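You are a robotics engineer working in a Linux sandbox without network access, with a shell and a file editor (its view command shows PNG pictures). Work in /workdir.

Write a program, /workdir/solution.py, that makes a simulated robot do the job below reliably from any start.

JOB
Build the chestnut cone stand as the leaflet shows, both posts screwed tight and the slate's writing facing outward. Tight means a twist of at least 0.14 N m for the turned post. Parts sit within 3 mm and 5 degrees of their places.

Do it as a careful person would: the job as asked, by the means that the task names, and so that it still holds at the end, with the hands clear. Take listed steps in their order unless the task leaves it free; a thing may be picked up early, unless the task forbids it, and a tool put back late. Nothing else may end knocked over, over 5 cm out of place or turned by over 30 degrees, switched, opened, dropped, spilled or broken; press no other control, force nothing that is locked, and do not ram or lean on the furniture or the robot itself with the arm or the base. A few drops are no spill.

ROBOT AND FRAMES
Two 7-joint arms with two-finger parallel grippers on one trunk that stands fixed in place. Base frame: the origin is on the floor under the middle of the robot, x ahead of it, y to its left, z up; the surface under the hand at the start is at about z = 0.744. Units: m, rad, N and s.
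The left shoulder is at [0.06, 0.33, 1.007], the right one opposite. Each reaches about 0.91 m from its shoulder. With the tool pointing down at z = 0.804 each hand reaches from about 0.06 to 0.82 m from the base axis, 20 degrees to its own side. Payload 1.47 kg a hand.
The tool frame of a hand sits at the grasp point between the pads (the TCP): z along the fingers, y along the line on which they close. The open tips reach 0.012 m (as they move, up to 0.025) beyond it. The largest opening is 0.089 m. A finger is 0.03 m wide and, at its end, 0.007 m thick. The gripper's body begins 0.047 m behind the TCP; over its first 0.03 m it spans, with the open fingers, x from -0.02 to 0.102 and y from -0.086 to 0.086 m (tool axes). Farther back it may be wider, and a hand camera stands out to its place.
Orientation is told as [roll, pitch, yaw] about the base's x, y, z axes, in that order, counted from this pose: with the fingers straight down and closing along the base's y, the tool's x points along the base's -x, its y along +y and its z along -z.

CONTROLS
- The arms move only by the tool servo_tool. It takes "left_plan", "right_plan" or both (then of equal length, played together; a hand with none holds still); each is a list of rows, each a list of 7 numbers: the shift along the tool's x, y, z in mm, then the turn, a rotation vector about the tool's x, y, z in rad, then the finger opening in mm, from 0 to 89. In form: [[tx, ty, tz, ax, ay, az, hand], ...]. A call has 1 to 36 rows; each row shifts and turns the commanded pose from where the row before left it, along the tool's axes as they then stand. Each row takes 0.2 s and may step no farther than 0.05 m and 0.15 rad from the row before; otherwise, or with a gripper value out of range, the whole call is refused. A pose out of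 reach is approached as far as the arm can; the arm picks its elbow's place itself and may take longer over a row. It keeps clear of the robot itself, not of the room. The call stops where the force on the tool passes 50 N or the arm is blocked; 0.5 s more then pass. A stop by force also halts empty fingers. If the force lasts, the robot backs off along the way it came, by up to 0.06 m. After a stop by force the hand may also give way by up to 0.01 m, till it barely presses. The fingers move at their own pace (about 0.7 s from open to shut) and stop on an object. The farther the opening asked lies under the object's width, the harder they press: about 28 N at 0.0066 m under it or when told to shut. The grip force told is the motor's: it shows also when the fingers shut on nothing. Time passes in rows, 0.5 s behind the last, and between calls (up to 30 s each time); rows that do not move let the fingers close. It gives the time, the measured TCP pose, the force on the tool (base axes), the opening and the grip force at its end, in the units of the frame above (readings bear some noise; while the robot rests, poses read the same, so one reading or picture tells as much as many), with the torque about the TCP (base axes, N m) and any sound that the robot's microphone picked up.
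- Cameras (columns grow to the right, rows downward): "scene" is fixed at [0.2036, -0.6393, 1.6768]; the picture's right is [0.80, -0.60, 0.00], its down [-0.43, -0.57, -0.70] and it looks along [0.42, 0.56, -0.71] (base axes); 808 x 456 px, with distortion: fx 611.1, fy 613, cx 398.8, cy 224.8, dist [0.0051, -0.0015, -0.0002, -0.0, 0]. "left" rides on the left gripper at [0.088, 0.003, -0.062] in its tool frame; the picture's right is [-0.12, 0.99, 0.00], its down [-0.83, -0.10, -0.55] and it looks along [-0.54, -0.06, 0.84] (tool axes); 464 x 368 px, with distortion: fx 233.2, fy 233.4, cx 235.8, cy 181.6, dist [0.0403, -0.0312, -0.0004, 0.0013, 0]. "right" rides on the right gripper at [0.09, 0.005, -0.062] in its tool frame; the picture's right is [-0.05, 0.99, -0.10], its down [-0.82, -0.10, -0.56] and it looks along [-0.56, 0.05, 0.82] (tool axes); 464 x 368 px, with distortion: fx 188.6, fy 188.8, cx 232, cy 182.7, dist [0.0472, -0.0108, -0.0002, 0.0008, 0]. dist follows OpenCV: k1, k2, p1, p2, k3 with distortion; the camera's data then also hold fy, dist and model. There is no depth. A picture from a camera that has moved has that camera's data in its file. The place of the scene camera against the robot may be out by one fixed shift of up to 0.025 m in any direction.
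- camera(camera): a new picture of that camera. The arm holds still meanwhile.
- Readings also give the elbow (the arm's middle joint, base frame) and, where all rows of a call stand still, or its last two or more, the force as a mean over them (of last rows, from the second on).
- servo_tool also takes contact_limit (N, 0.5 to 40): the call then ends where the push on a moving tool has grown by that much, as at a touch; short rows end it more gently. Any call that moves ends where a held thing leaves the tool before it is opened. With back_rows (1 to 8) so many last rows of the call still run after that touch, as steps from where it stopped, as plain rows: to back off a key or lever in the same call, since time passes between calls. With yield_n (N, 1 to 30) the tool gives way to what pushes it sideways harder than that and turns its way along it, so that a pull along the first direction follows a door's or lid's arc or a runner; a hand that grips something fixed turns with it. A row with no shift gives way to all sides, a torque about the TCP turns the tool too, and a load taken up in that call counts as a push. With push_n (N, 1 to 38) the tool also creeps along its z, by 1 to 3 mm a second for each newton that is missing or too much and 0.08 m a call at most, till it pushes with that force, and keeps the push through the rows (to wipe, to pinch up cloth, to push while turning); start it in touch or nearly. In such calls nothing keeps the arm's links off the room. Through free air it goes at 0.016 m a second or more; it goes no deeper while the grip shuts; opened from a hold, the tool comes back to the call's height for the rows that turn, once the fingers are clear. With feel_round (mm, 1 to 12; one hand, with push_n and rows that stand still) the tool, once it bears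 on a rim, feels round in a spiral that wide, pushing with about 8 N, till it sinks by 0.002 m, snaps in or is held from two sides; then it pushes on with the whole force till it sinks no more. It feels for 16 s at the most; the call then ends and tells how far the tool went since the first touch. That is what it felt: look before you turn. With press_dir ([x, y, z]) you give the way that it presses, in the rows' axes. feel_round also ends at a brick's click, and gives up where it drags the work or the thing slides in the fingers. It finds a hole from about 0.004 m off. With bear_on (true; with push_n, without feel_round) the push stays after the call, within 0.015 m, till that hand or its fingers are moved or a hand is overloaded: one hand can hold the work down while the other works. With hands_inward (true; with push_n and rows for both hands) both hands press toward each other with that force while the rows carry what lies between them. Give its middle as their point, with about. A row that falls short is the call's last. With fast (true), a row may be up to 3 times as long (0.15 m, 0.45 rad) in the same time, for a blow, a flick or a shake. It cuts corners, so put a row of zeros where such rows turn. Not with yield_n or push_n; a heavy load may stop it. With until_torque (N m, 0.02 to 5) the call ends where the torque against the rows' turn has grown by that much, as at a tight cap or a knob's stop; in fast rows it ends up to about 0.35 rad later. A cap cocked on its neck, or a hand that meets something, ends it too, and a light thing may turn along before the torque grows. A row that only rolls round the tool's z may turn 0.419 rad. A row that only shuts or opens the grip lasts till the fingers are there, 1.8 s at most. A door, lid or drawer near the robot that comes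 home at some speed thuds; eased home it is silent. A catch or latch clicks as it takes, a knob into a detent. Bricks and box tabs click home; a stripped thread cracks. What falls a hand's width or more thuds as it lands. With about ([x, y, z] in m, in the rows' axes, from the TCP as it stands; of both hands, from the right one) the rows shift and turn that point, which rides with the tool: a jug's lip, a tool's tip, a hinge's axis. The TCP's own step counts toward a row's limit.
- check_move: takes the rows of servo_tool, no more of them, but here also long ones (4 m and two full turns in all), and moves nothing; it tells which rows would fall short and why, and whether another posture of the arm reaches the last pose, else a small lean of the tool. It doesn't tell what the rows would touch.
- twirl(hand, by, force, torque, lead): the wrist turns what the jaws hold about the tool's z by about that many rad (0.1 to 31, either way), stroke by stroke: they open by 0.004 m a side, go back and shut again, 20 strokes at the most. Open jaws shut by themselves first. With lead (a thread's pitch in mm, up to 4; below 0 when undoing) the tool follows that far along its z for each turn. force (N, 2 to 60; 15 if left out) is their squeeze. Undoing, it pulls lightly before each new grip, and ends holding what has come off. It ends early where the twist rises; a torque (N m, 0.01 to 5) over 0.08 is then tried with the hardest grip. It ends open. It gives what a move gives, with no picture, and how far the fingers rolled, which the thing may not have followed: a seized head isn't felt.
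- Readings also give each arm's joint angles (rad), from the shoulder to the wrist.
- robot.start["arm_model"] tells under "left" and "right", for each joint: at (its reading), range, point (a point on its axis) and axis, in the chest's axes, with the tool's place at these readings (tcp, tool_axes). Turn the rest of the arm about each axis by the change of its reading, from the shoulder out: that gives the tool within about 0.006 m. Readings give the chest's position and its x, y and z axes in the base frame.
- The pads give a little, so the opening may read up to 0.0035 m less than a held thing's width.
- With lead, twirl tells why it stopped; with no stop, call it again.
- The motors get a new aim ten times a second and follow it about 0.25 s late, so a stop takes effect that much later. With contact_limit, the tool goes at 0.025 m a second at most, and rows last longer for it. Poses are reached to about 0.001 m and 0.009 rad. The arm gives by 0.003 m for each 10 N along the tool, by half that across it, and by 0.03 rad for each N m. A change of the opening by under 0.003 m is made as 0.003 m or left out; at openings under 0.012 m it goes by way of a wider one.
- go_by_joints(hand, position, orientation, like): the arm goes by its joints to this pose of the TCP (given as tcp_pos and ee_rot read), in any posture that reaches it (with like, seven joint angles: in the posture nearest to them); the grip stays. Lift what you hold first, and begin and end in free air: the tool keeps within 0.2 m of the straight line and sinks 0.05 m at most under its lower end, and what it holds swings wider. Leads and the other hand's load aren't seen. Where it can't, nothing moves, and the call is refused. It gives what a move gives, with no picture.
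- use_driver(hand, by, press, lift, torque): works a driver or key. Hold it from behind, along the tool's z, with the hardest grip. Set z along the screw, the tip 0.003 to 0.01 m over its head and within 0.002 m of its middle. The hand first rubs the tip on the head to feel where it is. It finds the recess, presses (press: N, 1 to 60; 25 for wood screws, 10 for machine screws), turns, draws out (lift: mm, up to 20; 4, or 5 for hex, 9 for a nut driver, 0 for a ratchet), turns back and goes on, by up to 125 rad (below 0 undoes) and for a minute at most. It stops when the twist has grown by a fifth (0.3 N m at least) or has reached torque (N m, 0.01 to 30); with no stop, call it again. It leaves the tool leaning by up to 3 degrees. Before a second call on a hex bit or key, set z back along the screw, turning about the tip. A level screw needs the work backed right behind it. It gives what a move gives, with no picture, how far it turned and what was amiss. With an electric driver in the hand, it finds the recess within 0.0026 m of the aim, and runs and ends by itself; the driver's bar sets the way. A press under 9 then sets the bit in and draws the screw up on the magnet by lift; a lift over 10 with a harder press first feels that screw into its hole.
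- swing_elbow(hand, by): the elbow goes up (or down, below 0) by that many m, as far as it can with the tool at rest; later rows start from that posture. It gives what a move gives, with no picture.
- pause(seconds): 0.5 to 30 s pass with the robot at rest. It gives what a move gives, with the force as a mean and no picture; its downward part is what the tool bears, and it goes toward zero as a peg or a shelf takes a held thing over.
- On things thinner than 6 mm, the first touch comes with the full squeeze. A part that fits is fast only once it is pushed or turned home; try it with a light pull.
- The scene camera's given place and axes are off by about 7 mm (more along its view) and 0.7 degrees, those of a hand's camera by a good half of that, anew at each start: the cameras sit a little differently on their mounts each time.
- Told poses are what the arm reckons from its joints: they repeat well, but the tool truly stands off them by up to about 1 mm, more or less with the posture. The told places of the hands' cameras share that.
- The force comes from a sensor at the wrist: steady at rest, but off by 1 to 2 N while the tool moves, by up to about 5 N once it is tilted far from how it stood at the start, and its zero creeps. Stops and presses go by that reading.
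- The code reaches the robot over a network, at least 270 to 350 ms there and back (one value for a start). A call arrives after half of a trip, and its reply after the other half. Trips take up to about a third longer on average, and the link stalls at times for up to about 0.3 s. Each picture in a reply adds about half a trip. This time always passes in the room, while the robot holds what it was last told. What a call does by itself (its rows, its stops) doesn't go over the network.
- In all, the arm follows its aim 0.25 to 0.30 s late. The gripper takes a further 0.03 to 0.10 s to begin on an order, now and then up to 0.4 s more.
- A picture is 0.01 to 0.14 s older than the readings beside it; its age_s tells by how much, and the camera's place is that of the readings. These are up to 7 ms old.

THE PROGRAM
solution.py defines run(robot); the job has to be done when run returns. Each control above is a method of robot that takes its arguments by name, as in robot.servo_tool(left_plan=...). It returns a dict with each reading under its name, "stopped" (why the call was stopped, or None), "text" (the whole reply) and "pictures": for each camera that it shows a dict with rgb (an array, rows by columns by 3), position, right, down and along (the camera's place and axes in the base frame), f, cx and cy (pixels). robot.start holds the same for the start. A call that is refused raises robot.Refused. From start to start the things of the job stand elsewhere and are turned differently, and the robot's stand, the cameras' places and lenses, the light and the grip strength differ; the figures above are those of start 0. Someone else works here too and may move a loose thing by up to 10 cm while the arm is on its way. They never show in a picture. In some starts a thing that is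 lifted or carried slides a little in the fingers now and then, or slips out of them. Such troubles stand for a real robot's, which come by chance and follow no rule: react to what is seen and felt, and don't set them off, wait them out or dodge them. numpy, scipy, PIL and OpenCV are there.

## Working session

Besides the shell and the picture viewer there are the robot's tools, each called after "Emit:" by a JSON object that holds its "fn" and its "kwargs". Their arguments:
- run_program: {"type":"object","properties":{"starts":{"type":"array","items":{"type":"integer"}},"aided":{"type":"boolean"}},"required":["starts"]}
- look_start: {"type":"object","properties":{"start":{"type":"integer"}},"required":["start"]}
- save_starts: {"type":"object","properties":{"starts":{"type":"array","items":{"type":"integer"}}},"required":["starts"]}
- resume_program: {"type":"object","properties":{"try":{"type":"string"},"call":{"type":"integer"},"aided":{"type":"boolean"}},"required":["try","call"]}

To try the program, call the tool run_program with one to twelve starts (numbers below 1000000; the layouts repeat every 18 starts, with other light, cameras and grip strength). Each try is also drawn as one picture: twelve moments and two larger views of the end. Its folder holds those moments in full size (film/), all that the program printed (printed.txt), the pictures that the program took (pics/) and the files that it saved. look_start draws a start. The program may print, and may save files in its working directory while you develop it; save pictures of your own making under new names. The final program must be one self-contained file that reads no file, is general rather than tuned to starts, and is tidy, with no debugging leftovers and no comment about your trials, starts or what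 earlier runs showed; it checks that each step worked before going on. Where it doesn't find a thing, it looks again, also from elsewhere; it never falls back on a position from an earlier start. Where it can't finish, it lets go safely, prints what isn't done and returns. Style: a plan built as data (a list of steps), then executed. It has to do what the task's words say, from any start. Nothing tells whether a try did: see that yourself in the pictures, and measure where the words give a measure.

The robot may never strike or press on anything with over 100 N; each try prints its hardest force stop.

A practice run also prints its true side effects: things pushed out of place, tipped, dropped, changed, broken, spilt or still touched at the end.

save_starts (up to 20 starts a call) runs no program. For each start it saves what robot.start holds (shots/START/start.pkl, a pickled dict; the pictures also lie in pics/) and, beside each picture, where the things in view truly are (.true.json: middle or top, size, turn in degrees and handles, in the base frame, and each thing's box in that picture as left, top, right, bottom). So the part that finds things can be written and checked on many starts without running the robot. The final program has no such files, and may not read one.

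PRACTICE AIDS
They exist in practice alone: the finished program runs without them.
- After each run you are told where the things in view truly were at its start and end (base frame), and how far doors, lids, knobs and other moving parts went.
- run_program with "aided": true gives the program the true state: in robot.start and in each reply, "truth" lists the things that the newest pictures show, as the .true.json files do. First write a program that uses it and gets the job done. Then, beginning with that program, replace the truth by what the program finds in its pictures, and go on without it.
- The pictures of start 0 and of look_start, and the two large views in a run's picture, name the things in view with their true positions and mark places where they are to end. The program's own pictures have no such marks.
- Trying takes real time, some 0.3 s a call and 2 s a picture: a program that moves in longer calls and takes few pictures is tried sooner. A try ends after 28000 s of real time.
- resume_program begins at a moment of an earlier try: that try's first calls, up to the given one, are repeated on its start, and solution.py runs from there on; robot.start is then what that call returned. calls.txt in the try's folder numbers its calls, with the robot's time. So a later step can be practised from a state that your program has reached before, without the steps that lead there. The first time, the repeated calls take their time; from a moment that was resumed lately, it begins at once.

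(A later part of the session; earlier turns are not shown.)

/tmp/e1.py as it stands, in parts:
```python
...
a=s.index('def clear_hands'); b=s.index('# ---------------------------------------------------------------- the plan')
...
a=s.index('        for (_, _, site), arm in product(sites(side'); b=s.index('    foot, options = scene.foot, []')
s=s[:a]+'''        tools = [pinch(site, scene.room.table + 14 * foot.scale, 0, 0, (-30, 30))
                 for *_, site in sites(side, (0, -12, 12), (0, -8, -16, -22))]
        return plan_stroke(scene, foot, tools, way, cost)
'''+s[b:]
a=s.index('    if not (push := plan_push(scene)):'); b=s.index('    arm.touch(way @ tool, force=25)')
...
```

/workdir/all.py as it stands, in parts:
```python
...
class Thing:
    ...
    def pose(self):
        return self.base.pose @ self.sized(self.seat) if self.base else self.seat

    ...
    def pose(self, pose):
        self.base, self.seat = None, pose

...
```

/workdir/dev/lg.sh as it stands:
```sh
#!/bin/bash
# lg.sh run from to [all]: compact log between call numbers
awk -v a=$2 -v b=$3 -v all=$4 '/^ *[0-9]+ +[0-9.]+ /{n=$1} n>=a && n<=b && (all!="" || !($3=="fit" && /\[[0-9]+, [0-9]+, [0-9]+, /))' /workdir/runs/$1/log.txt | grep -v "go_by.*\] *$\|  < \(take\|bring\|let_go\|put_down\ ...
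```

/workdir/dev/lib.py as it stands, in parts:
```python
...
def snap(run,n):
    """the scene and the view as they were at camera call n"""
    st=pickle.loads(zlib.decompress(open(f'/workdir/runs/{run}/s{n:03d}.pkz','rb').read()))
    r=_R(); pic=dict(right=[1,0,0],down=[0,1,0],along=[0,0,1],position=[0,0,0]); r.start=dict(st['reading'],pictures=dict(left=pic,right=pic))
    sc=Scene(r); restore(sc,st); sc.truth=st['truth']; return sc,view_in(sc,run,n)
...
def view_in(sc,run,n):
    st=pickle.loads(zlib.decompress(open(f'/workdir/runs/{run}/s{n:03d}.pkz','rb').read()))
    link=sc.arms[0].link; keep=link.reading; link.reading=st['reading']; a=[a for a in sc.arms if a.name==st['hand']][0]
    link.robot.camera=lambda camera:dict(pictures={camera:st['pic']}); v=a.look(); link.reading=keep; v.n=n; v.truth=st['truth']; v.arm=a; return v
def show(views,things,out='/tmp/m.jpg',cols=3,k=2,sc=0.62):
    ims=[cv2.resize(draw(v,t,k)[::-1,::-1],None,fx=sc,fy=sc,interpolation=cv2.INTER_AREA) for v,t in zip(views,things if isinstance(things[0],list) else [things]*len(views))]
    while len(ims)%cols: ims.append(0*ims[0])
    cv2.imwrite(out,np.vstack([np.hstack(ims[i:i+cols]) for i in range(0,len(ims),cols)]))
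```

Emit:
{"fn": "run_program", "kwargs": {"starts": [50,51,52,53,54,55,56,57,58,59,60,61]}}

```text
start 50: the program ran to its end; ended at 954 s after 335 calls; force stops 0; side effects: none; picture: runs/034_start50/film.png
truly, at the start (base frame, m): marble foot middle [0.585, -0.015, 0.758], turned -20.0 degrees; holed rail middle [0.864, -0.049, 0.748], turned -93.0 degrees; paper cone middle [0.67, 0.229, 0.757], turned 89.0 degrees; paper cone middle [0.657, 0.321, 0.757], turned 84.0 degrees; paper cone middle [0.636, 0.43, 0.757], turned 110.0 degrees; price slate middle [0.772, -0.327, 0.78], turned 97.0 degrees; turned post middle [0.659, -0.278, 0.755], turned 107.0 degrees; turned post middle [0.521, -0.319, 0.755], turned 66.0 degrees
truly, at the end (base frame, m): marble foot middle [0.539, 0.0, 0.758], turned -21.0 degrees; holed rail middle [0.545, 0.015, 0.865], turned -21.0 degrees; paper cone middle [0.466, 0.044, 0.844], turned -20.0 degrees; paper cone middle [0.625, -0.014, 0.844], turned -21.0 degrees; paper cone middle [0.544, 0.014, 0.844], turned -21.0 degrees; price slate middle [0.524, -0.039, 0.789], turned -21.0 degrees; turned post middle [0.688, -0.039, 0.823], turned -123.0 degrees; turned post middle [0.4, 0.069, 0.823], turned 120.0 degrees
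The stand is built.

start 51: the program ran to its end; ended at 884 s after 315 calls; force stops 0; side effects: none; picture: runs/034_start51/film.png
truly, at the start (base frame, m): marble foot middle [0.613, -0.022, 0.755], turned -39.0 degrees; holed rail middle [0.833, -0.051, 0.745], turned 98.0 degrees; paper cone middle [0.695, 0.202, 0.754], turned 90.0 degrees; paper cone middle [0.717, 0.272, 0.754], turned 103.0 degrees; paper cone middle [0.707, 0.385, 0.754], turned 79.0 degrees; price slate middle [0.848, -0.361, 0.774], turned 93.0 degrees; turned post middle [0.656, -0.287, 0.751], turned 165.0 degrees; turned post middle [0.475, -0.296, 0.751], turned 51.0 degrees
truly, at the end (base frame, m): marble foot middle [0.595, -0.045, 0.755], turned -39.0 degrees; holed rail middle [0.604, -0.034, 0.852], turned 141.0 degrees; paper cone middle [0.665, -0.083, 0.834], turned -9.0 degrees; paper cone middle [0.545, 0.016, 0.834], turned -39.0 degrees; paper cone middle [0.605, -0.034, 0.834], turned -24.0 degrees; price slate middle [0.57, -0.075, 0.783], turned -39.0 degrees; turned post middle [0.713, -0.123, 0.814], turned 131.0 degrees; turned post middle [0.494, 0.056, 0.814], turned -128.0 degrees
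The stand is built.

start 52: the program ran to its end; ended at 995 s after 323 calls; force stops 0; side effects: none; picture: runs/034_start52/film.png
truly, at the start (base frame, m): marble foot middle [0.561, -0.006, 0.764], turned 153.0 degrees; holed rail middle [0.867, -0.076, 0.754], turned -103.0 degrees; paper cone middle [0.712, 0.183, 0.764], turned 107.0 degrees; paper cone middle [0.9, -0.354, 0.764], turned 180.0 degrees; paper cone middle [0.674, 0.4, 0.764], turned 112.0 degrees; price slate middle [0.691, 0.29, 0.785], turned 7.0 degrees; turned post middle [0.682, -0.26, 0.761], turned 90.0 degrees; turned post middle [0.594, -0.266, 0.761], turned -160.0 degrees
truly, at the end (base frame, m): marble foot middle [0.561, -0.005, 0.764], turned 153.0 degrees; holed rail middle [0.554, -0.019, 0.868], turned -27.0 degrees; paper cone middle [0.554, -0.019, 0.848], turned -27.0 degrees; paper cone middle [0.48, 0.019, 0.848], turned 137.0 degrees; paper cone middle [0.628, -0.057, 0.848], turned -13.0 degrees; price slate middle [0.58, 0.031, 0.794], turned 153.0 degrees; turned post middle [0.687, -0.088, 0.827], turned 14.0 degrees; turned post middle [0.421, 0.05, 0.827], turned -42.0 degrees
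The stand is built.

start 53: the program ran to its end; ended at 1006 s after 379 calls; force stops 0; side effects: none; picture: runs/034_start53/film.png
truly, at the start (base frame, m): marble foot middle [0.582, -0.099, 0.761], turned -128.0 degrees; holed rail middle [0.847, -0.148, 0.751], turned -110.0 degrees; paper cone middle [0.707, 0.152, 0.76], turned 99.0 degrees; paper cone middle [0.706, 0.223, 0.76], turned 102.0 degrees; paper cone middle [0.725, 0.337, 0.76], turned 89.0 degrees; price slate middle [0.865, -0.399, 0.78], turned 64.0 degrees; turned post middle [0.715, -0.384, 0.757], turned 100.0 degrees; turned post middle [0.489, -0.353, 0.757], turned 132.0 degrees
truly, at the end (base frame, m): marble foot middle [0.572, -0.093, 0.761], turned -128.0 degrees; holed rail middle [0.584, -0.102, 0.858], turned 52.0 degrees; paper cone middle [0.585, -0.101, 0.839], turned 96.0 degrees; paper cone middle [0.537, -0.164, 0.839], turned 82.0 degrees; paper cone middle [0.633, -0.04, 0.839], turned 6.0 degrees; price slate middle [0.542, -0.069, 0.789], turned -128.0 degrees; turned post middle [0.496, -0.213, 0.82], turned 151.0 degrees; turned post middle [0.671, 0.008, 0.82], turned 152.0 degrees
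first post: the post SLIP
first post: the post SLIP
The stand is built.

start 54: the program ran to its end; ended at 1020 s after 357 calls; force stops 0; side effects: none; picture: runs/034_start54/film.png
truly, at the start (base frame, m): marble foot middle [0.563, -0.015, 0.761], turned -133.0 degrees; holed rail middle [0.832, -0.015, 0.751], turned 95.0 degrees; paper cone middle [0.73, 0.222, 0.76], turned 78.0 degrees; paper cone middle [0.736, 0.307, 0.76], turned 88.0 degrees; paper cone middle [0.712, 0.391, 0.76], turned 106.0 degrees; price slate middle [0.829, -0.302, 0.782], turned 88.0 degrees; turned post middle [0.677, -0.335, 0.757], turned 129.0 degrees; turned post middle [0.555, -0.313, 0.757], turned 163.0 degrees
truly, at the end (base frame, m): marble foot middle [0.563, -0.015, 0.761], turned -133.0 degrees; holed rail middle [0.575, -0.026, 0.866], turned -133.0 degrees; paper cone middle [0.515, -0.088, 0.846], turned 92.0 degrees; paper cone middle [0.576, -0.027, 0.846], turned 92.0 degrees; paper cone middle [0.632, 0.036, 0.846], turned 2.0 degrees; price slate middle [0.533, 0.013, 0.792], turned -133.0 degrees; turned post middle [0.47, -0.138, 0.825], turned 125.0 degrees; turned post middle [0.678, 0.085, 0.825], turned -22.0 degrees
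second post: the post SLIP
The stand is built.

start 55: the program ran to its end; ended at 1157 s after 440 calls; force stops 0; side effects: none; picture: runs/034_start55/film.png
truly, at the start (base frame, m): marble foot middle [0.476, 0.117, 0.746], turned -27.0 degrees; holed rail middle [0.748, 0.066, 0.737], turned -80.0 degrees; paper cone middle [0.641, 0.295, 0.745], turned 114.0 degrees; paper cone middle [0.635, 0.388, 0.745], turned 100.0 degrees; paper cone middle [0.74, -0.289, 0.745], turned -165.0 degrees; price slate middle [0.619, 0.492, 0.764], turned 2.0 degrees; turned post middle [0.54, -0.067, 0.743], turned 53.0 degrees; turned post middle [0.484, -0.177, 0.743], turned -137.0 degrees; slate holder middle [0.619, 0.492, 0.739], turned -178.0 degrees
truly, at the end (base frame, m): marble foot middle [0.476, 0.118, 0.746], turned -27.0 degrees; holed rail middle [0.482, 0.13, 0.839], turned 153.0 degrees; paper cone middle [0.482, 0.129, 0.821], turned 3.0 degrees; paper cone middle [0.416, 0.163, 0.821], turned -12.0 degrees; paper cone middle [0.547, 0.096, 0.821], turned -162.0 degrees; price slate middle [0.459, 0.085, 0.773], turned -27.0 degrees; turned post middle [0.601, 0.069, 0.802], turned 155.0 degrees; turned post middle [0.363, 0.191, 0.802], turned -141.0 degrees
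first post: the post SLIP
second post: the post SLIP
second post: the post SLIP
first cone: the cone SLIP
slate: the slate does not sit in its place
The stand is built.

start 56: the program ran to its end; ended at 1049 s after 383 calls; force stops 0; side effects: none; picture: runs/034_start56/film.png
truly, at the start (base frame, m): marble foot middle [0.594, 0.085, 0.75], turned -10.0 degrees; holed rail middle [0.88, -0.106, 0.739], turned 78.0 degrees; paper cone middle [0.724, 0.271, 0.749], turned 83.0 degrees; paper cone middle [0.71, 0.371, 0.749], turned 73.0 degrees; paper cone middle [0.686, 0.433, 0.749], turned 87.0 degrees; price slate middle [0.747, -0.347, 0.771], turned 114.0 degrees; turned post middle [0.502, -0.284, 0.746], turned -5.0 degrees; turned post middle [0.717, -0.093, 0.746], turned -44.0 degrees
truly, at the end (base frame, m): marble foot middle [0.554, 0.092, 0.75], turned -9.0 degrees; holed rail middle [0.557, 0.107, 0.855], turned 171.0 degrees; paper cone middle [0.64, 0.092, 0.835], turned -10.0 degrees; paper cone middle [0.474, 0.121, 0.835], turned -10.0 degrees; paper cone middle [0.558, 0.107, 0.835], turned 6.0 degrees; price slate middle [0.548, 0.05, 0.78], turned -9.0 degrees; turned post middle [0.407, 0.132, 0.813], turned 62.0 degrees; turned post middle [0.707, 0.082, 0.813], turned 94.0 degrees
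first cone: the cone does not sit in its place
The stand is built.

start 57: the program ran to its end; ended at 950 s after 318 calls; force stops 0; side effects: none; picture: runs/034_start57/film.png
truly, at the start (base frame, m): marble foot middle [0.546, -0.049, 0.75], turned -138.0 degrees; holed rail middle [0.797, -0.119, 0.741], turned 87.0 degrees; paper cone middle [0.684, 0.2, 0.749], turned 108.0 degrees; paper cone middle [0.701, -0.367, 0.749], turned 153.0 degrees; paper cone middle [0.697, 0.3, 0.749], turned -82.0 degrees; price slate middle [0.713, 0.396, 0.769], turned -175.0 degrees; turned post middle [0.546, -0.5, 0.747], turned 97.0 degrees; turned post middle [0.559, -0.292, 0.747], turned 133.0 degrees
truly, at the end (base frame, m): marble foot middle [0.534, -0.054, 0.75], turned -140.0 degrees; holed rail middle [0.544, -0.064, 0.843], turned -140.0 degrees; paper cone middle [0.486, -0.111, 0.826], turned 70.0 degrees; paper cone middle [0.601, -0.015, 0.826], turned -155.0 degrees; paper cone middle [0.545, -0.064, 0.826], turned 85.0 degrees; price slate middle [0.51, -0.026, 0.777], turned -140.0 degrees; turned post middle [0.44, -0.152, 0.807], turned -27.0 degrees; turned post middle [0.647, 0.023, 0.807], turned -173.0 degrees
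The stand is built.

start 58: the program ran to its end; ended at 1016 s after 392 calls; force stops 0; side effects: none; picture: runs/034_start58/film.png
truly, at the start (base frame, m): marble foot middle [0.594, 0.032, 0.747], turned 163.0 degrees; holed rail middle [0.824, -0.154, 0.737], turned 71.0 degrees; paper cone middle [0.686, -0.468, 0.746], turned -17.0 degrees; paper cone middle [0.715, 0.228, 0.746], turned 87.0 degrees; paper cone middle [0.715, 0.293, 0.746], turned 93.0 degrees; price slate middle [0.716, 0.142, 0.766], turned 166.0 degrees; turned post middle [0.615, -0.178, 0.743], turned 131.0 degrees; turned post middle [0.702, -0.118, 0.743], turned 9.0 degrees; slate holder middle [0.716, 0.142, 0.739], turned -14.0 degrees
truly, at the end (base frame, m): marble foot middle [0.543, 0.048, 0.747], turned 163.0 degrees; holed rail middle [0.539, 0.034, 0.842], turned 163.0 degrees; paper cone middle [0.612, 0.01, 0.824], turned -152.0 degrees; paper cone middle [0.467, 0.055, 0.824], turned -17.0 degrees; paper cone middle [0.538, 0.033, 0.824], turned -18.0 degrees; price slate middle [0.554, 0.084, 0.774], turned 163.0 degrees; turned post middle [0.407, 0.075, 0.804], turned 161.0 degrees; turned post middle [0.67, -0.007, 0.804], turned 138.0 degrees
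slate: the slate is not seen where the fingers should hold it
The stand is built.

start 59: the program ran to its end; ended at 2947 s after 1512 calls; force stops 0; side effects: none; picture: runs/034_start59/film.png
truly, at the start (base frame, m): marble foot middle [0.617, 0.105, 0.76], turned -63.0 degrees; holed rail middle [0.836, 0.041, 0.751], turned 83.0 degrees; paper cone middle [0.679, 0.32, 0.76], turned 78.0 degrees; paper cone middle [0.686, 0.521, 0.76], turned 83.0 degrees; paper cone middle [0.765, -0.289, 0.76], turned 11.0 degrees; price slate middle [0.69, 0.39, 0.779], turned -176.0 degrees; turned post middle [0.597, -0.248, 0.757], turned -87.0 degrees; turned post middle [0.864, -0.181, 0.757], turned 51.0 degrees; slate holder middle [0.69, 0.39, 0.753], turned 4.0 degrees
truly, at the end (base frame, m): marble foot middle [0.605, 0.1, 0.76], turned -63.0 degrees; holed rail middle [0.836, 0.041, 0.751], turned 83.0 degrees; paper cone middle [0.679, 0.32, 0.76], turned 78.0 degrees; paper cone middle [0.686, 0.521, 0.76], turned 83.0 degrees; paper cone middle [0.765, -0.289, 0.76], turned 11.0 degrees; price slate middle [0.69, 0.39, 0.779], turned -176.0 degrees; turned post middle [0.555, 0.23, 0.818], turned -3.0 degrees; turned post middle [0.932, -0.232, 0.757], turned -31.0 degrees
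first post: the fingers did not close on the post
second post: the post SLIP
second post: no post could be stood up
second post: no post could be stood up
second post: no post could be stood up
second post: no post could be stood up
second post: no post could be stood up
second post: no post could be stood up
second post: no post could be stood up
second post: no post could be stood up
second post: no post could be stood up
second post: no post could be stood up
second post: no post could be stood up
second post: no post could be stood up
second post: no post could be stood up
Not done: second post; rail; first cone; second cone; third cone; slate; look the stand over

start 60: the program ran to its end; ended at 899 s after 296 calls; force stops 0; side effects: none; picture: runs/034_start60/film.png
truly, at the start (base frame, m): marble foot middle [0.595, -0.037, 0.76], turned 52.0 degrees; holed rail middle [0.751, -0.117, 0.75], turned 76.0 degrees; paper cone middle [0.729, 0.195, 0.759], turned 94.0 degrees; paper cone middle [0.699, 0.279, 0.759], turned 88.0 degrees; paper cone middle [0.721, 0.373, 0.759], turned 95.0 degrees; price slate middle [0.809, -0.38, 0.78], turned 113.0 degrees; turned post middle [0.683, -0.367, 0.756], turned 179.0 degrees; turned post middle [0.546, -0.356, 0.756], turned -64.0 degrees
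truly, at the end (base frame, m): marble foot middle [0.595, -0.037, 0.76], turned 52.0 degrees; holed rail middle [0.583, -0.028, 0.859], turned 52.0 degrees; paper cone middle [0.533, -0.092, 0.84], turned 82.0 degrees; paper cone middle [0.632, 0.036, 0.84], turned 7.0 degrees; paper cone middle [0.582, -0.027, 0.84], turned 97.0 degrees; price slate middle [0.626, -0.062, 0.788], turned 52.0 degrees; turned post middle [0.672, 0.086, 0.82], turned 82.0 degrees; turned post middle [0.493, -0.142, 0.82], turned -65.0 degrees
The stand is built.

start 61: the program ran to its end; ended at 982 s after 334 calls; force stops 0; side effects: none; picture: runs/034_start61/film.png
truly, at the start (base frame, m): marble foot middle [0.685, -0.004, 0.76], turned -78.0 degrees; holed rail middle [0.856, 0.087, 0.75], turned -91.0 degrees; paper cone middle [0.676, 0.288, 0.76], turned 101.0 degrees; paper cone middle [0.67, 0.38, 0.76], turned 95.0 degrees; paper cone middle [0.672, 0.493, 0.76], turned 82.0 degrees; price slate middle [0.856, -0.177, 0.78], turned 96.0 degrees; turned post middle [0.612, -0.222, 0.757], turned -170.0 degrees; turned post middle [0.566, -0.349, 0.757], turned -71.0 degrees
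truly, at the end (base frame, m): marble foot middle [0.685, -0.005, 0.76], turned -78.0 degrees; holed rail middle [0.7, -0.001, 0.86], turned -78.0 degrees; paper cone middle [0.716, -0.08, 0.841], turned 102.0 degrees; paper cone middle [0.682, 0.077, 0.841], turned 102.0 degrees; paper cone middle [0.701, -0.002, 0.841], turned 117.0 degrees; price slate middle [0.646, -0.013, 0.789], turned -78.0 degrees; turned post middle [0.73, -0.142, 0.821], turned 174.0 degrees; turned post middle [0.668, 0.14, 0.821], turned 88.0 degrees
The stand is built.
```

```bash
cd /workdir && grep "STEP\|SETBACK" runs/034_start59/log.txt | head -16 | cut -c1-100; n=$(grep -m1 "did not close" runs/034_start59/log.txt | awk '{print $1}'); bash dev/lg.sh 034_start59 $((n-6)) $n; n=$(grep -m1 "slipped" runs/034_start59/log.txt | awk '{print $1}'); echo ...; bash dev/lg.sh 034_start59 $((n-6)) $((n+75)) | grep -v "^ \(cone\|slate\|rail\|foot\)\|relearn\|w88\|\*"
```

```text
   0    0.0 STEP 0 find the parts
  41   80.9 STEP 1 bring the foot into reach
  51  111.2 STEP 2 screw in the first post
  59  127.4  ! SETBACK in take the fingers did not close on the post
  59  127.4 STEP 2 screw in the first post
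 121  348.3 STEP 3 screw in the second post
 130  366.8  ! SETBACK in take the post slipped out of the fingers
 130  366.8  ! SETBACK in make_handy the post slipped out of the fingers
 130  366.8 STEP 3 screw in the second post
 238  568.1 STEP 3 screw in the second post
 344  767.4 STEP 3 screw in the second post
 450  966.0 STEP 3 screw in the second post
 556 1162.8 STEP 3 screw in the second post
 662 1361.2 STEP 3 screw in the second post
 768 1562.4 STEP 3 screw in the second post
 874 1762.5 STEP 3 screw in the second post
 54 r 1 -> [363.5 -613. 1140. ] w44.8 g0.1 F[-0.1 -0.1 0.5] 
 56 fit post@[596. -242.7 757.7] rpy[180. 89.4 92.7] [56] share 0.89/60 moved [-0.3 3.2 0. ] 0.1° 
 57 r 2 -> [597.3 -283.6 824.4] w44.8 g0.1 F[-0.3 0. 0.4] 
 58 r 14c5 -> [596.8 -256.1 777.7] w44.8 g0.0 F[0. -0.5 0.2] 
 58 short of [0.2 0. 0.5]
 59 r 1 -> [596.6 -256.1 777.9] w7.7 g0.0 F[-0.2 -0.3 0.8] 
 59 ! SETBACK in take the fingers did not close on the post
 59 STEP 2 screw in the first post
 59 > free_hands
...
 126 fit post@[862.8 -181.9 757.7] rpy[-180. 89.4 -129.4] [126] share 0.92/64 moved [-1.3 -1.4 0. ] 0.1° 
 127 r 1 -> [832.2 -220. 821.7] w45.1 g0.0 F[0.4 0.3 1.2] 
 128 r 14c5 -> [853.8 -192.9 777.1] w45.1 g0.1 F[-0.2 1. 0.7] 
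 128 short of [-0.3 -0.3 0.3]
 129 r 1 -> [853.8 -192.8 777. ] w21.3 g20.4 F[-0.1 1.4 0.6] 
 130 r 8 -> [854.4 -192.8 835.9] w6.3 g0.1 F[0.3 0.8 0.8] @8 the held thing left the tool
 130 ! SETBACK in take the post slipped out of the fingers
 130 ! SETBACK in make_handy the post slipped out of the fingers
 130 STEP 3 screw in the second post
 130 > free_hands
 post@[930.8 -230.9 757.7] rpy[-180. 89.4 -121.2] 
 146 > make_handy
 146 > shove
 147 r 1 -> [709. -286. 1072.1] w0.0 g15.0 F[-0.1 0.6 0.7] 
 149 fit post@[929.4 -231.5 757.7] rpy[180. 89.4 -121.3] [149] share 0.91/66 moved [-1.4 -0.7 0. ] 0.2° 
 150 r 19c3.0 -> [908.1 -284.9 792. ] w0.0 g15.3 F[-0.2 0.9 0.8] 
 150 short of [-0.3 -0.1 -0.9]
 151 r 15c8 -> [876.2 -252.8 793.4] w0.0 g14.9 F[0. 0.5 0.8] 
 151 short of [-0.3 0.2 0.5]
 152 r 6 -> [841.5 -251.4 835.9] w0.0 g15.3 F[0. 1. 0.5] 
 post@[932.6 -231.8 757.7] rpy[180. 89.4 -121.3] 
 169 < shove 
 169 < make_handy 
 169 > make_handy
 169 > shove
 170 r 1 -> [709.4 -286. 1071.3] w0.0 g11.0 F[-0.2 0.6 1. ] 
 172 fit post@[930.4 -232.2 757.7] rpy[180. 89.4 -121.2] [172] share 0.91/66 moved [-2.2 -0.5 0. ] 0.0° 
 173 r 19c3.0 -> [909.4 -285.7 792.3] w0.0 g11.4 F[0.1 0.9 0.9] 
 173 short of [-0.8 0. -0.6]
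 174 r 15c8 -> [877.7 -253.8 793.2] w0.0 g11.8 F[0. 0.9 0.7] 
 174 short of [-0.7 0.1 0.3]
 175 r 6 -> [843.9 -251.7 837.1] w0.0 g11.4 F[0.2 1. 1. ] 
 post@[931.1 -231.7 757.7] rpy[-180. 89.4 -121.2] 
 192 < shove 
 192 < make_handy 
 192 > make_handy
 192 > shove
 193 r 1 -> [708.8 -286.4 1071.7] w0.0 g16.9 F[-0.2 1. 1. ] 
 195 fit post@[930.3 -232.1 757.7] rpy[-180. 89.4 -121.2] [195] share 0.90/66 moved [-0.8 -0.4 0. ] 0.0° 
 196 r 19c3.0 -> [874.7 -236.8 792.3] w0.0 g16.1 F[0. 1. 1.2] 
 196 short of [-0.1 0.1 -0.1]
 197 r 16c8 -> [891.3 -278.1 791.5] w0.0 g16.3 F[-0.1 0.8 1.3] 
 197 short of [-0.7 0.4 -0.9]
 198 r 6 -> [860.8 -263.7 835.2] w0.0 g16.6 F[0. 0.8 0.8] 
```

```bash
cd /workdir && for r in 033_start38 033_start43; do n=$(grep -m1 "did not close on the post" runs/$r/log.txt | awk '{print $1}'); echo $r; bash dev/lg.sh $r $((n-4)) $n; done
```

```text
033_start38
 109 fit post@[715.1 -92.6 746. ] rpy[180. 89.4 135.5] [109] share 0.91/66 moved [-0.2 0.6 0. ] 0.2° err [-0.8 -0.75 0.02]
 110 r 2 -> [725.6 -124.7 819.2] w47.3 g0.1 F[0.5 0.6 0.3] 
 111 r 14c5 -> [719.7 -103.4 768.5] w47.3 g0.0 F[0.4 0.1 0.2] 
 111 short of [0.4 -0.1 0.5]
 112 r 1 -> [719.8 -103.7 768.6] w7.9 g0.1 F[0.1 0.3 0.1] 
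 112 ! SETBACK in take the fingers did not close on the post
 112 STEP 3 screw in the second post
 112 > free_hands
033_start43
 45 fit post@[565.3 -346.4 757.1] rpy[180. 89.4 109.4] [45] share 0.90/60 moved [-0.8 1. 0. ] 0.1° err [-0.18 1.19 0.13]
 46 r 2 -> [579.4 -385.8 823.9] w45.6 g0.1 F[0.2 0.4 -1.6] 
 47 r 14c5 -> [569.7 -358.8 776.8] w45.6 g0.1 F[0.1 0.2 -1.9] 
 47 short of [-0. 0. 0.7]
 48 r 1 -> [569.9 -359.1 776.9] w7.7 g0.1 F[0.4 0.3 -1.7] 
 48 ! SETBACK in take the fingers did not close on the post
 48 STEP 2 screw in the first post
 48 > free_hands
```

```bash
cd /workdir && bash dev/lg.sh 034_start59 60 75 | grep "^ post"; bash dev/lg.sh 033_start43 49 64 | grep "^ post"; sed -n '/^class Post/,/^class Cone/p' src/b_things.py; for p in "034_start55 slate.does.not" "034_start56 cone.does.not" "034_start58 not.seen"; do set -- $p; n=$(grep -m1 "$2" runs/$1/log.txt | awk '{print $1}'); echo "== $1"; bash dev/lg.sh $1 $((n-17)) $n | cut -c1-140 | tail -32; done
```

```text
 post@[864.2 -180.5 757.7] rpy[-180. 89.4 -129.5] 
 post@[604.7 -325.7 757.7] rpy[180. 89.4 92.7] 
 post@[613.6 -221.5 757.1] rpy[-180. 89.4 10.3] err [0.12 0.22 0.13]
 post@[505.9 -277.6 757.1] rpy[-180. 89.4 126. ] err [-0.18 1.18 0.13]
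class Post(Thing):
    """Its origin is at the brass end, and z leads to the peg."""
    name = 'post'
    middle = np.array([0, 0, 50.0])
    seats = [shift(x, 15, 24) for x in (-145, 145)]
    play_in_hand = (0.3, 0.2, 1.5, 0.002, 0.003, 0.002)
    rests = [shift(-50, 0, 12.8) @ turn(Y, radians(90.6)), np.eye(4)]
    balls = np.vstack([grid([0], [0], range(10, 80, 13), [14]), [0, 0, 97, 7]])

    def solid(self, p):
        return np.minimum(round_distance(p, 0, 85, 12.5, 12), round_distance(p, 80, 103, 5, 5))

    def outline(self, eye):
        rows = [round_outline(eye, 0, 12, 12.9, 12.9, 3, [-1]), round_outline(eye, 27, 42, 11, 11.7, 3),
                round_outline(eye, 42, 83.6, 11.7, 11.6, 10, [1]), round_outline(eye, 91, 101, 5.2, 4.6, 3)]
        peg_stands_out = np.hypot(*eye[:2]) > 1.1 * abs(eye[Z] - 95)
        return np.vstack(rows if peg_stands_out else rows[:-1])

    def probes(self, rest):
        ends = place(rest, grid([0], [-4, 4], [4, 8, 83, 95]))
        ends[:, Z] = ends[:, Z].mean()
        return np.vstack([super().probes(rest), np.c_[ends, [YELLOW] * 8, [0.15, 0.15, -0.15, -0.15] * 2]])


class Rail(Thing):
    name = 'rail'
    press = 10.0
    middle = np.array([0, 0, 6.0])
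    seats = [shift(0, 15, 109)]
    play_in_hand = (1.5, 0.7, 2, 0.01, 0.02, 0.005)
    play_in_seat = (1.5, 1.5, 3, 0.03, 0.03, 0.03)
    balls = grid(np.linspace(-158, 158, 15), [-22, 22], [6], [9])

    def solid(self, p):
        hole = np.hypot(p[..., X] - 80 * np.clip(np.round(p[..., X] / 80), -1, 1), p[..., Y])
        return np.maximum(box_distance(p, 330, 58, 12), 22.7 - hole)

    def outline(self, eye):
        rows = [box_outline(eye, (330, 58, 12), WARM)]
        for x, face in product((-80, 0, 80), (-1, 1)):
            ring = ring_outline([x, 0, 6 + 6 * face], 22.7, 16, -1)
            sight = eye - ring[:, :3]
            through = ring[:, :3] - sight * (12 * face / sight[:, [Z]])
            ring[:, 10] = np.hypot(through[:, X] - x, through[:, Y]) < 22.7
            rows.append(ring)
        return np.vstack(rows)


class Cone(Thing):
== 034_start55
 369 l 1 -> [482.2 52.8 803.4] w13.3 g0.5 F[1.5 0.5 0.2] 
 370 l 7 -> [487.6 63.1 820.4] w12.9 g0.0 F[1.3 0.1 -0.6] 
 371 l 1 -> [487.1 62.9 820.4] w9.9 g0.1 F[1. -0.1 -0.7] 
 372 l 9 -> [486.7 63.5 828.7] w9.9 g0.0 F[1.4 -0.2 -0.5] 
 373 l 6 -> [479.9 49.3 881.7] w9.9 g0.1 F[1.1 -0.2 -0.7] 
 373 < right_slate 
 373 > check_seated
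 381 l 1 -> [521.7 208.5 845.9] w88.9 g0.1 F[0.7 1.3 0.3] 
 386 fit foot@[475.3 118.2 754. ] rpy[0. 0. -27.1] [382, 386] share 0.93/146 moved [1.1 -0.1 0. ] 0.0° 
 386 fit slate@[457.1 80.4 772.4] rpy[10.1 0.1 -27. ] [382, 386] share 0.88/40 moved [-1.3 -4.8 -1.1] 10.1° 
 386 SEATED slate False 
 386 ! SETBACK in check_seated the slate does not sit in its place
 386 STEP 8 stand the slate in the slot, its writing outward
 386 > free_hands
== 034_start56
 214 l 18c3.0 -> [638.8 85.9 900.6] w57.6 g7.6 F[-1.2 0.1 1.4] 
 214 short of [-1.2 0.2 1.4]
 214 > let_go
 215 l 1 -> [638.8 85.9 900.5] w68.0 g0.0 F[-0.5 -0.1 0.2] 
 216 l 6 -> [648. 140.4 897. ] w68.0 g0.1 F[-0.6 -0.2 0.3] 
 216 > check_seated
 218 fit foot@[554.3 91.1 758.5] rpy[0. 0. -9.2] [217, 218] share 0.85/110 moved [-1.5 0.4 0. ] 0.0° 
 218 fit cone@[639.3 87.3 860.9] rpy[5.3 0.5 -9.2] [217, 218] share 0.37/90 moved [-0.2 -5.9 5.1] 5.3° 
 218 SEATED cone False 
 225 l 1 -> [606.2 150.2 996.7] w88.9 g0.1 F[-0.9 -0.4 0.2] 
 231 fit cone@[640.3 86.9 861.3] rpy[6.6 -0.4 -9.3] [226, 231] share 0.60/89 moved [0.4 -6.6 5.4] 6.6° 
 231 SEATED cone False 
 231 ! SETBACK in check_seated the cone does not sit in its place
 231 STEP 5 set in the first cone
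 231 > free_hands
== 034_start58
```

```bash
cd /workdir && bash dev/lg.sh 034_start55 362 368 | cut -c1-140;  bash dev/lg.sh 034_start55 400 440 | grep -v "^ \(cone\|post\|rail\|foot\)\|relearn\|w88"| cut -c1-140 | head -30; echo; bash dev/lg.sh 034_start56 211 214 | cut -c1-140; echo; n=$(grep "STEP 8" runs/034_start58/log.txt | sed -n 2p | awk '{print $1}');  bash dev/lg.sh 034_start58 $((n-16)) $((n+14)) | cut -c1-140
```

```text
 364 fit slate@[448.2 65.7 814.9] rpy[17.4 0. -26.8] [363, 364] share 0.75/62 moved [-0.2 0.5 -0.7] 0.1° 
 364 < check_hold hold [-36.73 0. 55.1 3.14 -0. 0. ] 
 364 fit foot@[474.1 118.1 754. ] rpy[0. 0. -27.] [363, 364] share 0.88/124 moved [-1.2 0.1 0. ] 0.1° 
 365 l 2 -> [477. 42.9 840.5] w6.5 g27.5 F[1.1 -0.3 -1.6] 
 366 l 11c3.0 -> [482.7 53.3 804. ] w6.5 g27.9 F[1.5 0.5 -0.5] @11 TOUCH
 366 short of [-0.3 -1.3 5.8]
 368 fit slate@[453.6 78.4 775.6] rpy[17.5 0.2 -26.9] [367, 368] share 0.66/36 moved [-0.3 0.6 -0.6] 0.1° 
 368 < check_hold hold [-37.23 -0.23 57.78 -3.14 0. -0. ] 
 368 > right_slate
 slate holder@[617.6 491.2 739.2] rpy[0. 0. 1.4] 
 slate@[457.1 80.4 772.4] rpy[10.1 0.1 -27. ] 
 401 > check_seated
 406 fit foot@[476.6 120.3 754. ] rpy[0. 0. -27.2] [404, 406] share 0.78/136 moved [1.6 1.6 0. ] 0.1° 
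 406 fit slate@[457.8 81.7 771.9] rpy[11.4 0.2 -26.8] [404, 406] share 0.91/41 moved [-1.9 -5.5 -1.6] 11.4° 
 406 SEATED slate False 
 406 ! SETBACK in check_seated the slate does not sit in its place
 406 > writing_on
 408 fit slate@[457.8 81.5 771.9] rpy[11.4 0.2 -26.6] [408] share 0.90/38 moved [0. -0.2 0. ] 0.2° 
 408 < writing_on 1
 409 l 1 -> [399.4 42.1 912. ] w50.2 g0.1 F[1.6 -0.6 -0.6] 
 411 fit slate@[457.3 80.9 771.9] rpy[11.4 0.2 -27.1] [411] share 0.85/38 moved [-0.5 -0.6 0. ] 0.4° 
 412 l 1 -> [406.9 63.5 845.2] w50.2 g0.1 F[0.9 -0.1 -0.6] 
 413 l 14c5 -> [416.8 83.4 794.5] w50.2 g0.1 F[1.1 -0.4 -0.9] 
 413 short of [-0.2 0.1 -0.4]
 413 > right_slate
 414 l 1 -> [419.7 88.2 797.4] w14.8 g4.7 F[3.5 8.2 6.3] 
 415 l 11 -> [424. 99.6 820.5] w12.9 g0.1 F[0.8 -0.5 -0.8] 
 416 l 1 -> [424.1 99.6 820.5] w9.9 g0.1 F[0.8 -0.4 -0.8] 
 417 l 8 -> [424.1 99.5 828.9] w9.9 g0.0 F[0.6 0. -0.9] 
 418 l 6 -> [416.7 86.3 882.2] w9.9 g0.1 F[1.2 -0.2 -0.6] 
 418 < right_slate 
 418 > check_seated
 429 fit foot@[475.4 118. 754. ] rpy[0. 0. -27.1] [425, 429] share 0.93/147 moved [-1.2 -2.2 0. ] 0.0° 
 429 fit slate@[459.4 85.2 771.8] rpy[-1.3 0.1 -27.1] [425, 429] share 0.83/45 moved [0.8 0.1 -1.7] 1.3° 
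 429 SEATED slate True 
 429 > writing_on
 431 < writing_on 1
 431 STEP 9 look the stand over
 439 STEP 10 take the hands clear

 211 fit cone@[641.1 93.2 998.6] rpy[0.4 -0.1 -99.4] [210, 211] share 0.43/89 moved [-0.4 -3.9 -0.4] 4.2° 
 211 fit cone@[643.5 109.3 992.3] rpy[0.2 3. -99.4] [210, 211] share 0.47/62 moved [-0.7 -4.5 -2.8] 13.8° 
 211 < check_hold hold [-152.48 -0.46 -15.35 -2.16 -0. -2.28] 
 211 fit foot@[555.8 90.7 758.5] rpy[0. 0. -9.2] [210, 211] share 0.94/111 moved [0.6 -1.4 0. ] 0.0° 
 212 l 4 -> [640.1 86.5 1040.8] w57.6 g7.6 F[-0.6 -0.1 0.2] 
 213 l 18c3.0 -> [639.5 86.1 970.5] w57.6 g7.4 F[-0.9 -0.3 0.4] 
 214 l 18c3.0 -> [638.8 85.9 900.6] w57.6 g7.6 F[-1.2 0.1 1.4] 
 214 short of [-1.2 0.2 1.4]
 214 > let_go

 307 l 1 -> [682.4 136.7 919.1] w88.8 g0.1 F[0.2 -0.3 0.5] 
 308 fit slate holder@[717.6 143.2 739.5] rpy[0. 0. 166.3] [308] share 0.92/36 moved [0.1 1.5 0. ] 0.1° 
 308 < writing_on 0
 309 l 1 -> [682.3 136.7 919.1] w29.6 g0.0 F[0.2 -0.3 0.6] 
 311 fit slate holder@[716.7 142.4 739.5] rpy[0. 0. 166.2] [311] share 0.96/44 moved [-1. -0.8 0. ] 0.1° 
 312 l 2 -> [680.3 151. 848.6] w29.6 g0.1 F[-0.2 -0.5 0.5] 
 313 l 14c5 -> [680.4 150.7 793.7] w29.6 g0.0 F[-0.3 -0.4 0.5] 
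 313 short of [0.5 -0.7 0.2]
 314 l 1 -> [680.4 150.9 793.9] w6.8 g27.6 F[-0.3 0.3 0.7] 
 315 l 8 -> [679.6 151.1 854.1] w6.8 g27.8 F[-0.3 -0.2 -0.9] 
 316 l 36 -> [557.8 130.9 842.8] w6.8 g28.0 F[-1.1 0.2 -1.3] 
 317 l 9 -> [530.2 126.5 840.1] w6.8 g27.7 F[-0.8 0.2 -1.3] 
 321 fit slate@[560.4 97.4 791.3] rpy[21.2 -0. 162.4] [320, 321] share 0.24/40 moved [0.7 0.8 3.5] 0.3° 
 321 fit slate@[568.5 125.6 866.3] rpy[32.1 47.4 -172.5] [320, 321] share 0.22/25 moved [0. 0. 0.] 0.0° 
 321 fit slate@[545.4 114.4 821.4] rpy[23. -22.7 153.2] [320, 321] share 0.43/35 moved [9.3 -1.2 5. ] 7.2° 
 321 fit slate@[570.3 126.6 870.5] rpy[46. 60. -155.4] [320, 321] share 0.18/37 moved [-1.7 0.9 1.2] 1.2° 
 321 fit slate@[554.4 111.8 821.6] rpy[31.2 -46. 139.1] [320, 321] share 0.36/45 moved [7.9 -0.4 5.7] 12.8° 
 321 < check_hold hold [37.24 0. 56.26 0. 3.14 0. ] 
 321 STEP 8 stand the slate in the slot, its writing outward
 321 > free_hands
 321 > put_back
 324 l 26 -> [681. 150.7 854. ] w6.8 g27.8 F[-0.1 -0.5 -0.7] 
 328 fit slate@[717. 141.7 821.9] rpy[-0.3 -0.9 166.1] [327, 328] share 0.89/70 moved [0.2 -0.4 0.2] 1.0° 
 328 < check_hold hold [36.98 0.37 60.06 -0.01 3.12 0. ] 
 329 l 2 -> [680.1 151.6 853.7] w6.8 g27.7 F[-0.2 -0.5 -1.4] 
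 330 l 18c3.0 -> [679.7 150.7 796. ] w6.8 g28.2 F[-0.5 -0.1 -0.6] @16 TOUCH
 330 short of [0. -0.6 13.5]
 330 > let_go
 331 l 1 -> [679.7 151.6 796.1] w14.9 g0.1 F[-0.4 -0.1 0.6] 
 332 l 6 -> [679.1 151.1 851.5] w14.9 g0.1 F[-0.2 -0.1 0.3] 
 332 < put_back 
```

```bash
cd /workdir/dev && cat > t46.py <<'E'
from lib import *
V=[];T=[]
for run,ns in (('034_start58',(320,321)),('034_start56',(210,211)),('034_start55',(367,368))):
    sc,v=snap(run,ns[-1]); a=[a for a in sc.arms if a.held][0]; a.held.pose=a.pose@a.hold
    for n in ns: V.append(view_in(sc,run,n)); T.append(sc.things)
show(V,T,cols=2,sc=0.8)
E
OMP_NUM_THREADS=1 python3 t46.py; bash lg.sh 034_start56 200 211 | cut -c1-140
```

```text
 200 l 1 -> [784.4 263.8 765.2] w62.0 g0.1 F[-0.8 0. 0.1] 
 201 l 1 -> [784.4 263.8 765.3] w58.3 g0.7 F[-0.8 -0.2 0. ] 
 202 l 1 -> [785.1 264.6 765.7] w57.6 g7.7 F[-0.8 -0.2 0.7] 
 203 l 8 -> [784.6 264.4 825. ] w57.6 g7.6 F[-0.8 -0.2 -0.1] 
 204 l 18 -> [742.2 214.5 893.3] w57.6 g8.1 F[-0.8 -0.2 0.3] 
 205 l 18 -> [696.8 163.2 961.5] w57.6 g8.0 F[-0.4 0. 0.2] 
 206 l 18 -> [654. 113.8 1045.3] w57.6 g7.7 F[-0.8 -0.1 0. ] 
 207 l 6 -> [641.5 99.6 1040.4] w57.6 g7.6 F[-0.7 0.1 0.3] 
 209 r 1 -> [588.2 -10.7 1011.5] w88.4 g0.1 F[0.1 0.6 0.2] 
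 211 fit cone@[641.1 93.2 998.6] rpy[0.4 -0.1 -99.4] [210, 211] share 0.43/89 moved [-0.4 -3.9 -0.4] 4.2° 
 211 fit cone@[643.5 109.3 992.3] rpy[0.2 3. -99.4] [210, 211] share 0.47/62 moved [-0.7 -4.5 -2.8] 13.8° 
 211 < check_hold hold [-152.48 -0.46 -15.35 -2.16 -0. -2.28] 
 211 fit foot@[555.8 90.7 758.5] rpy[0. 0. -9.2] [210, 211] share 0.94/111 moved [0.6 -1.4 0. ] 0.0° 
```

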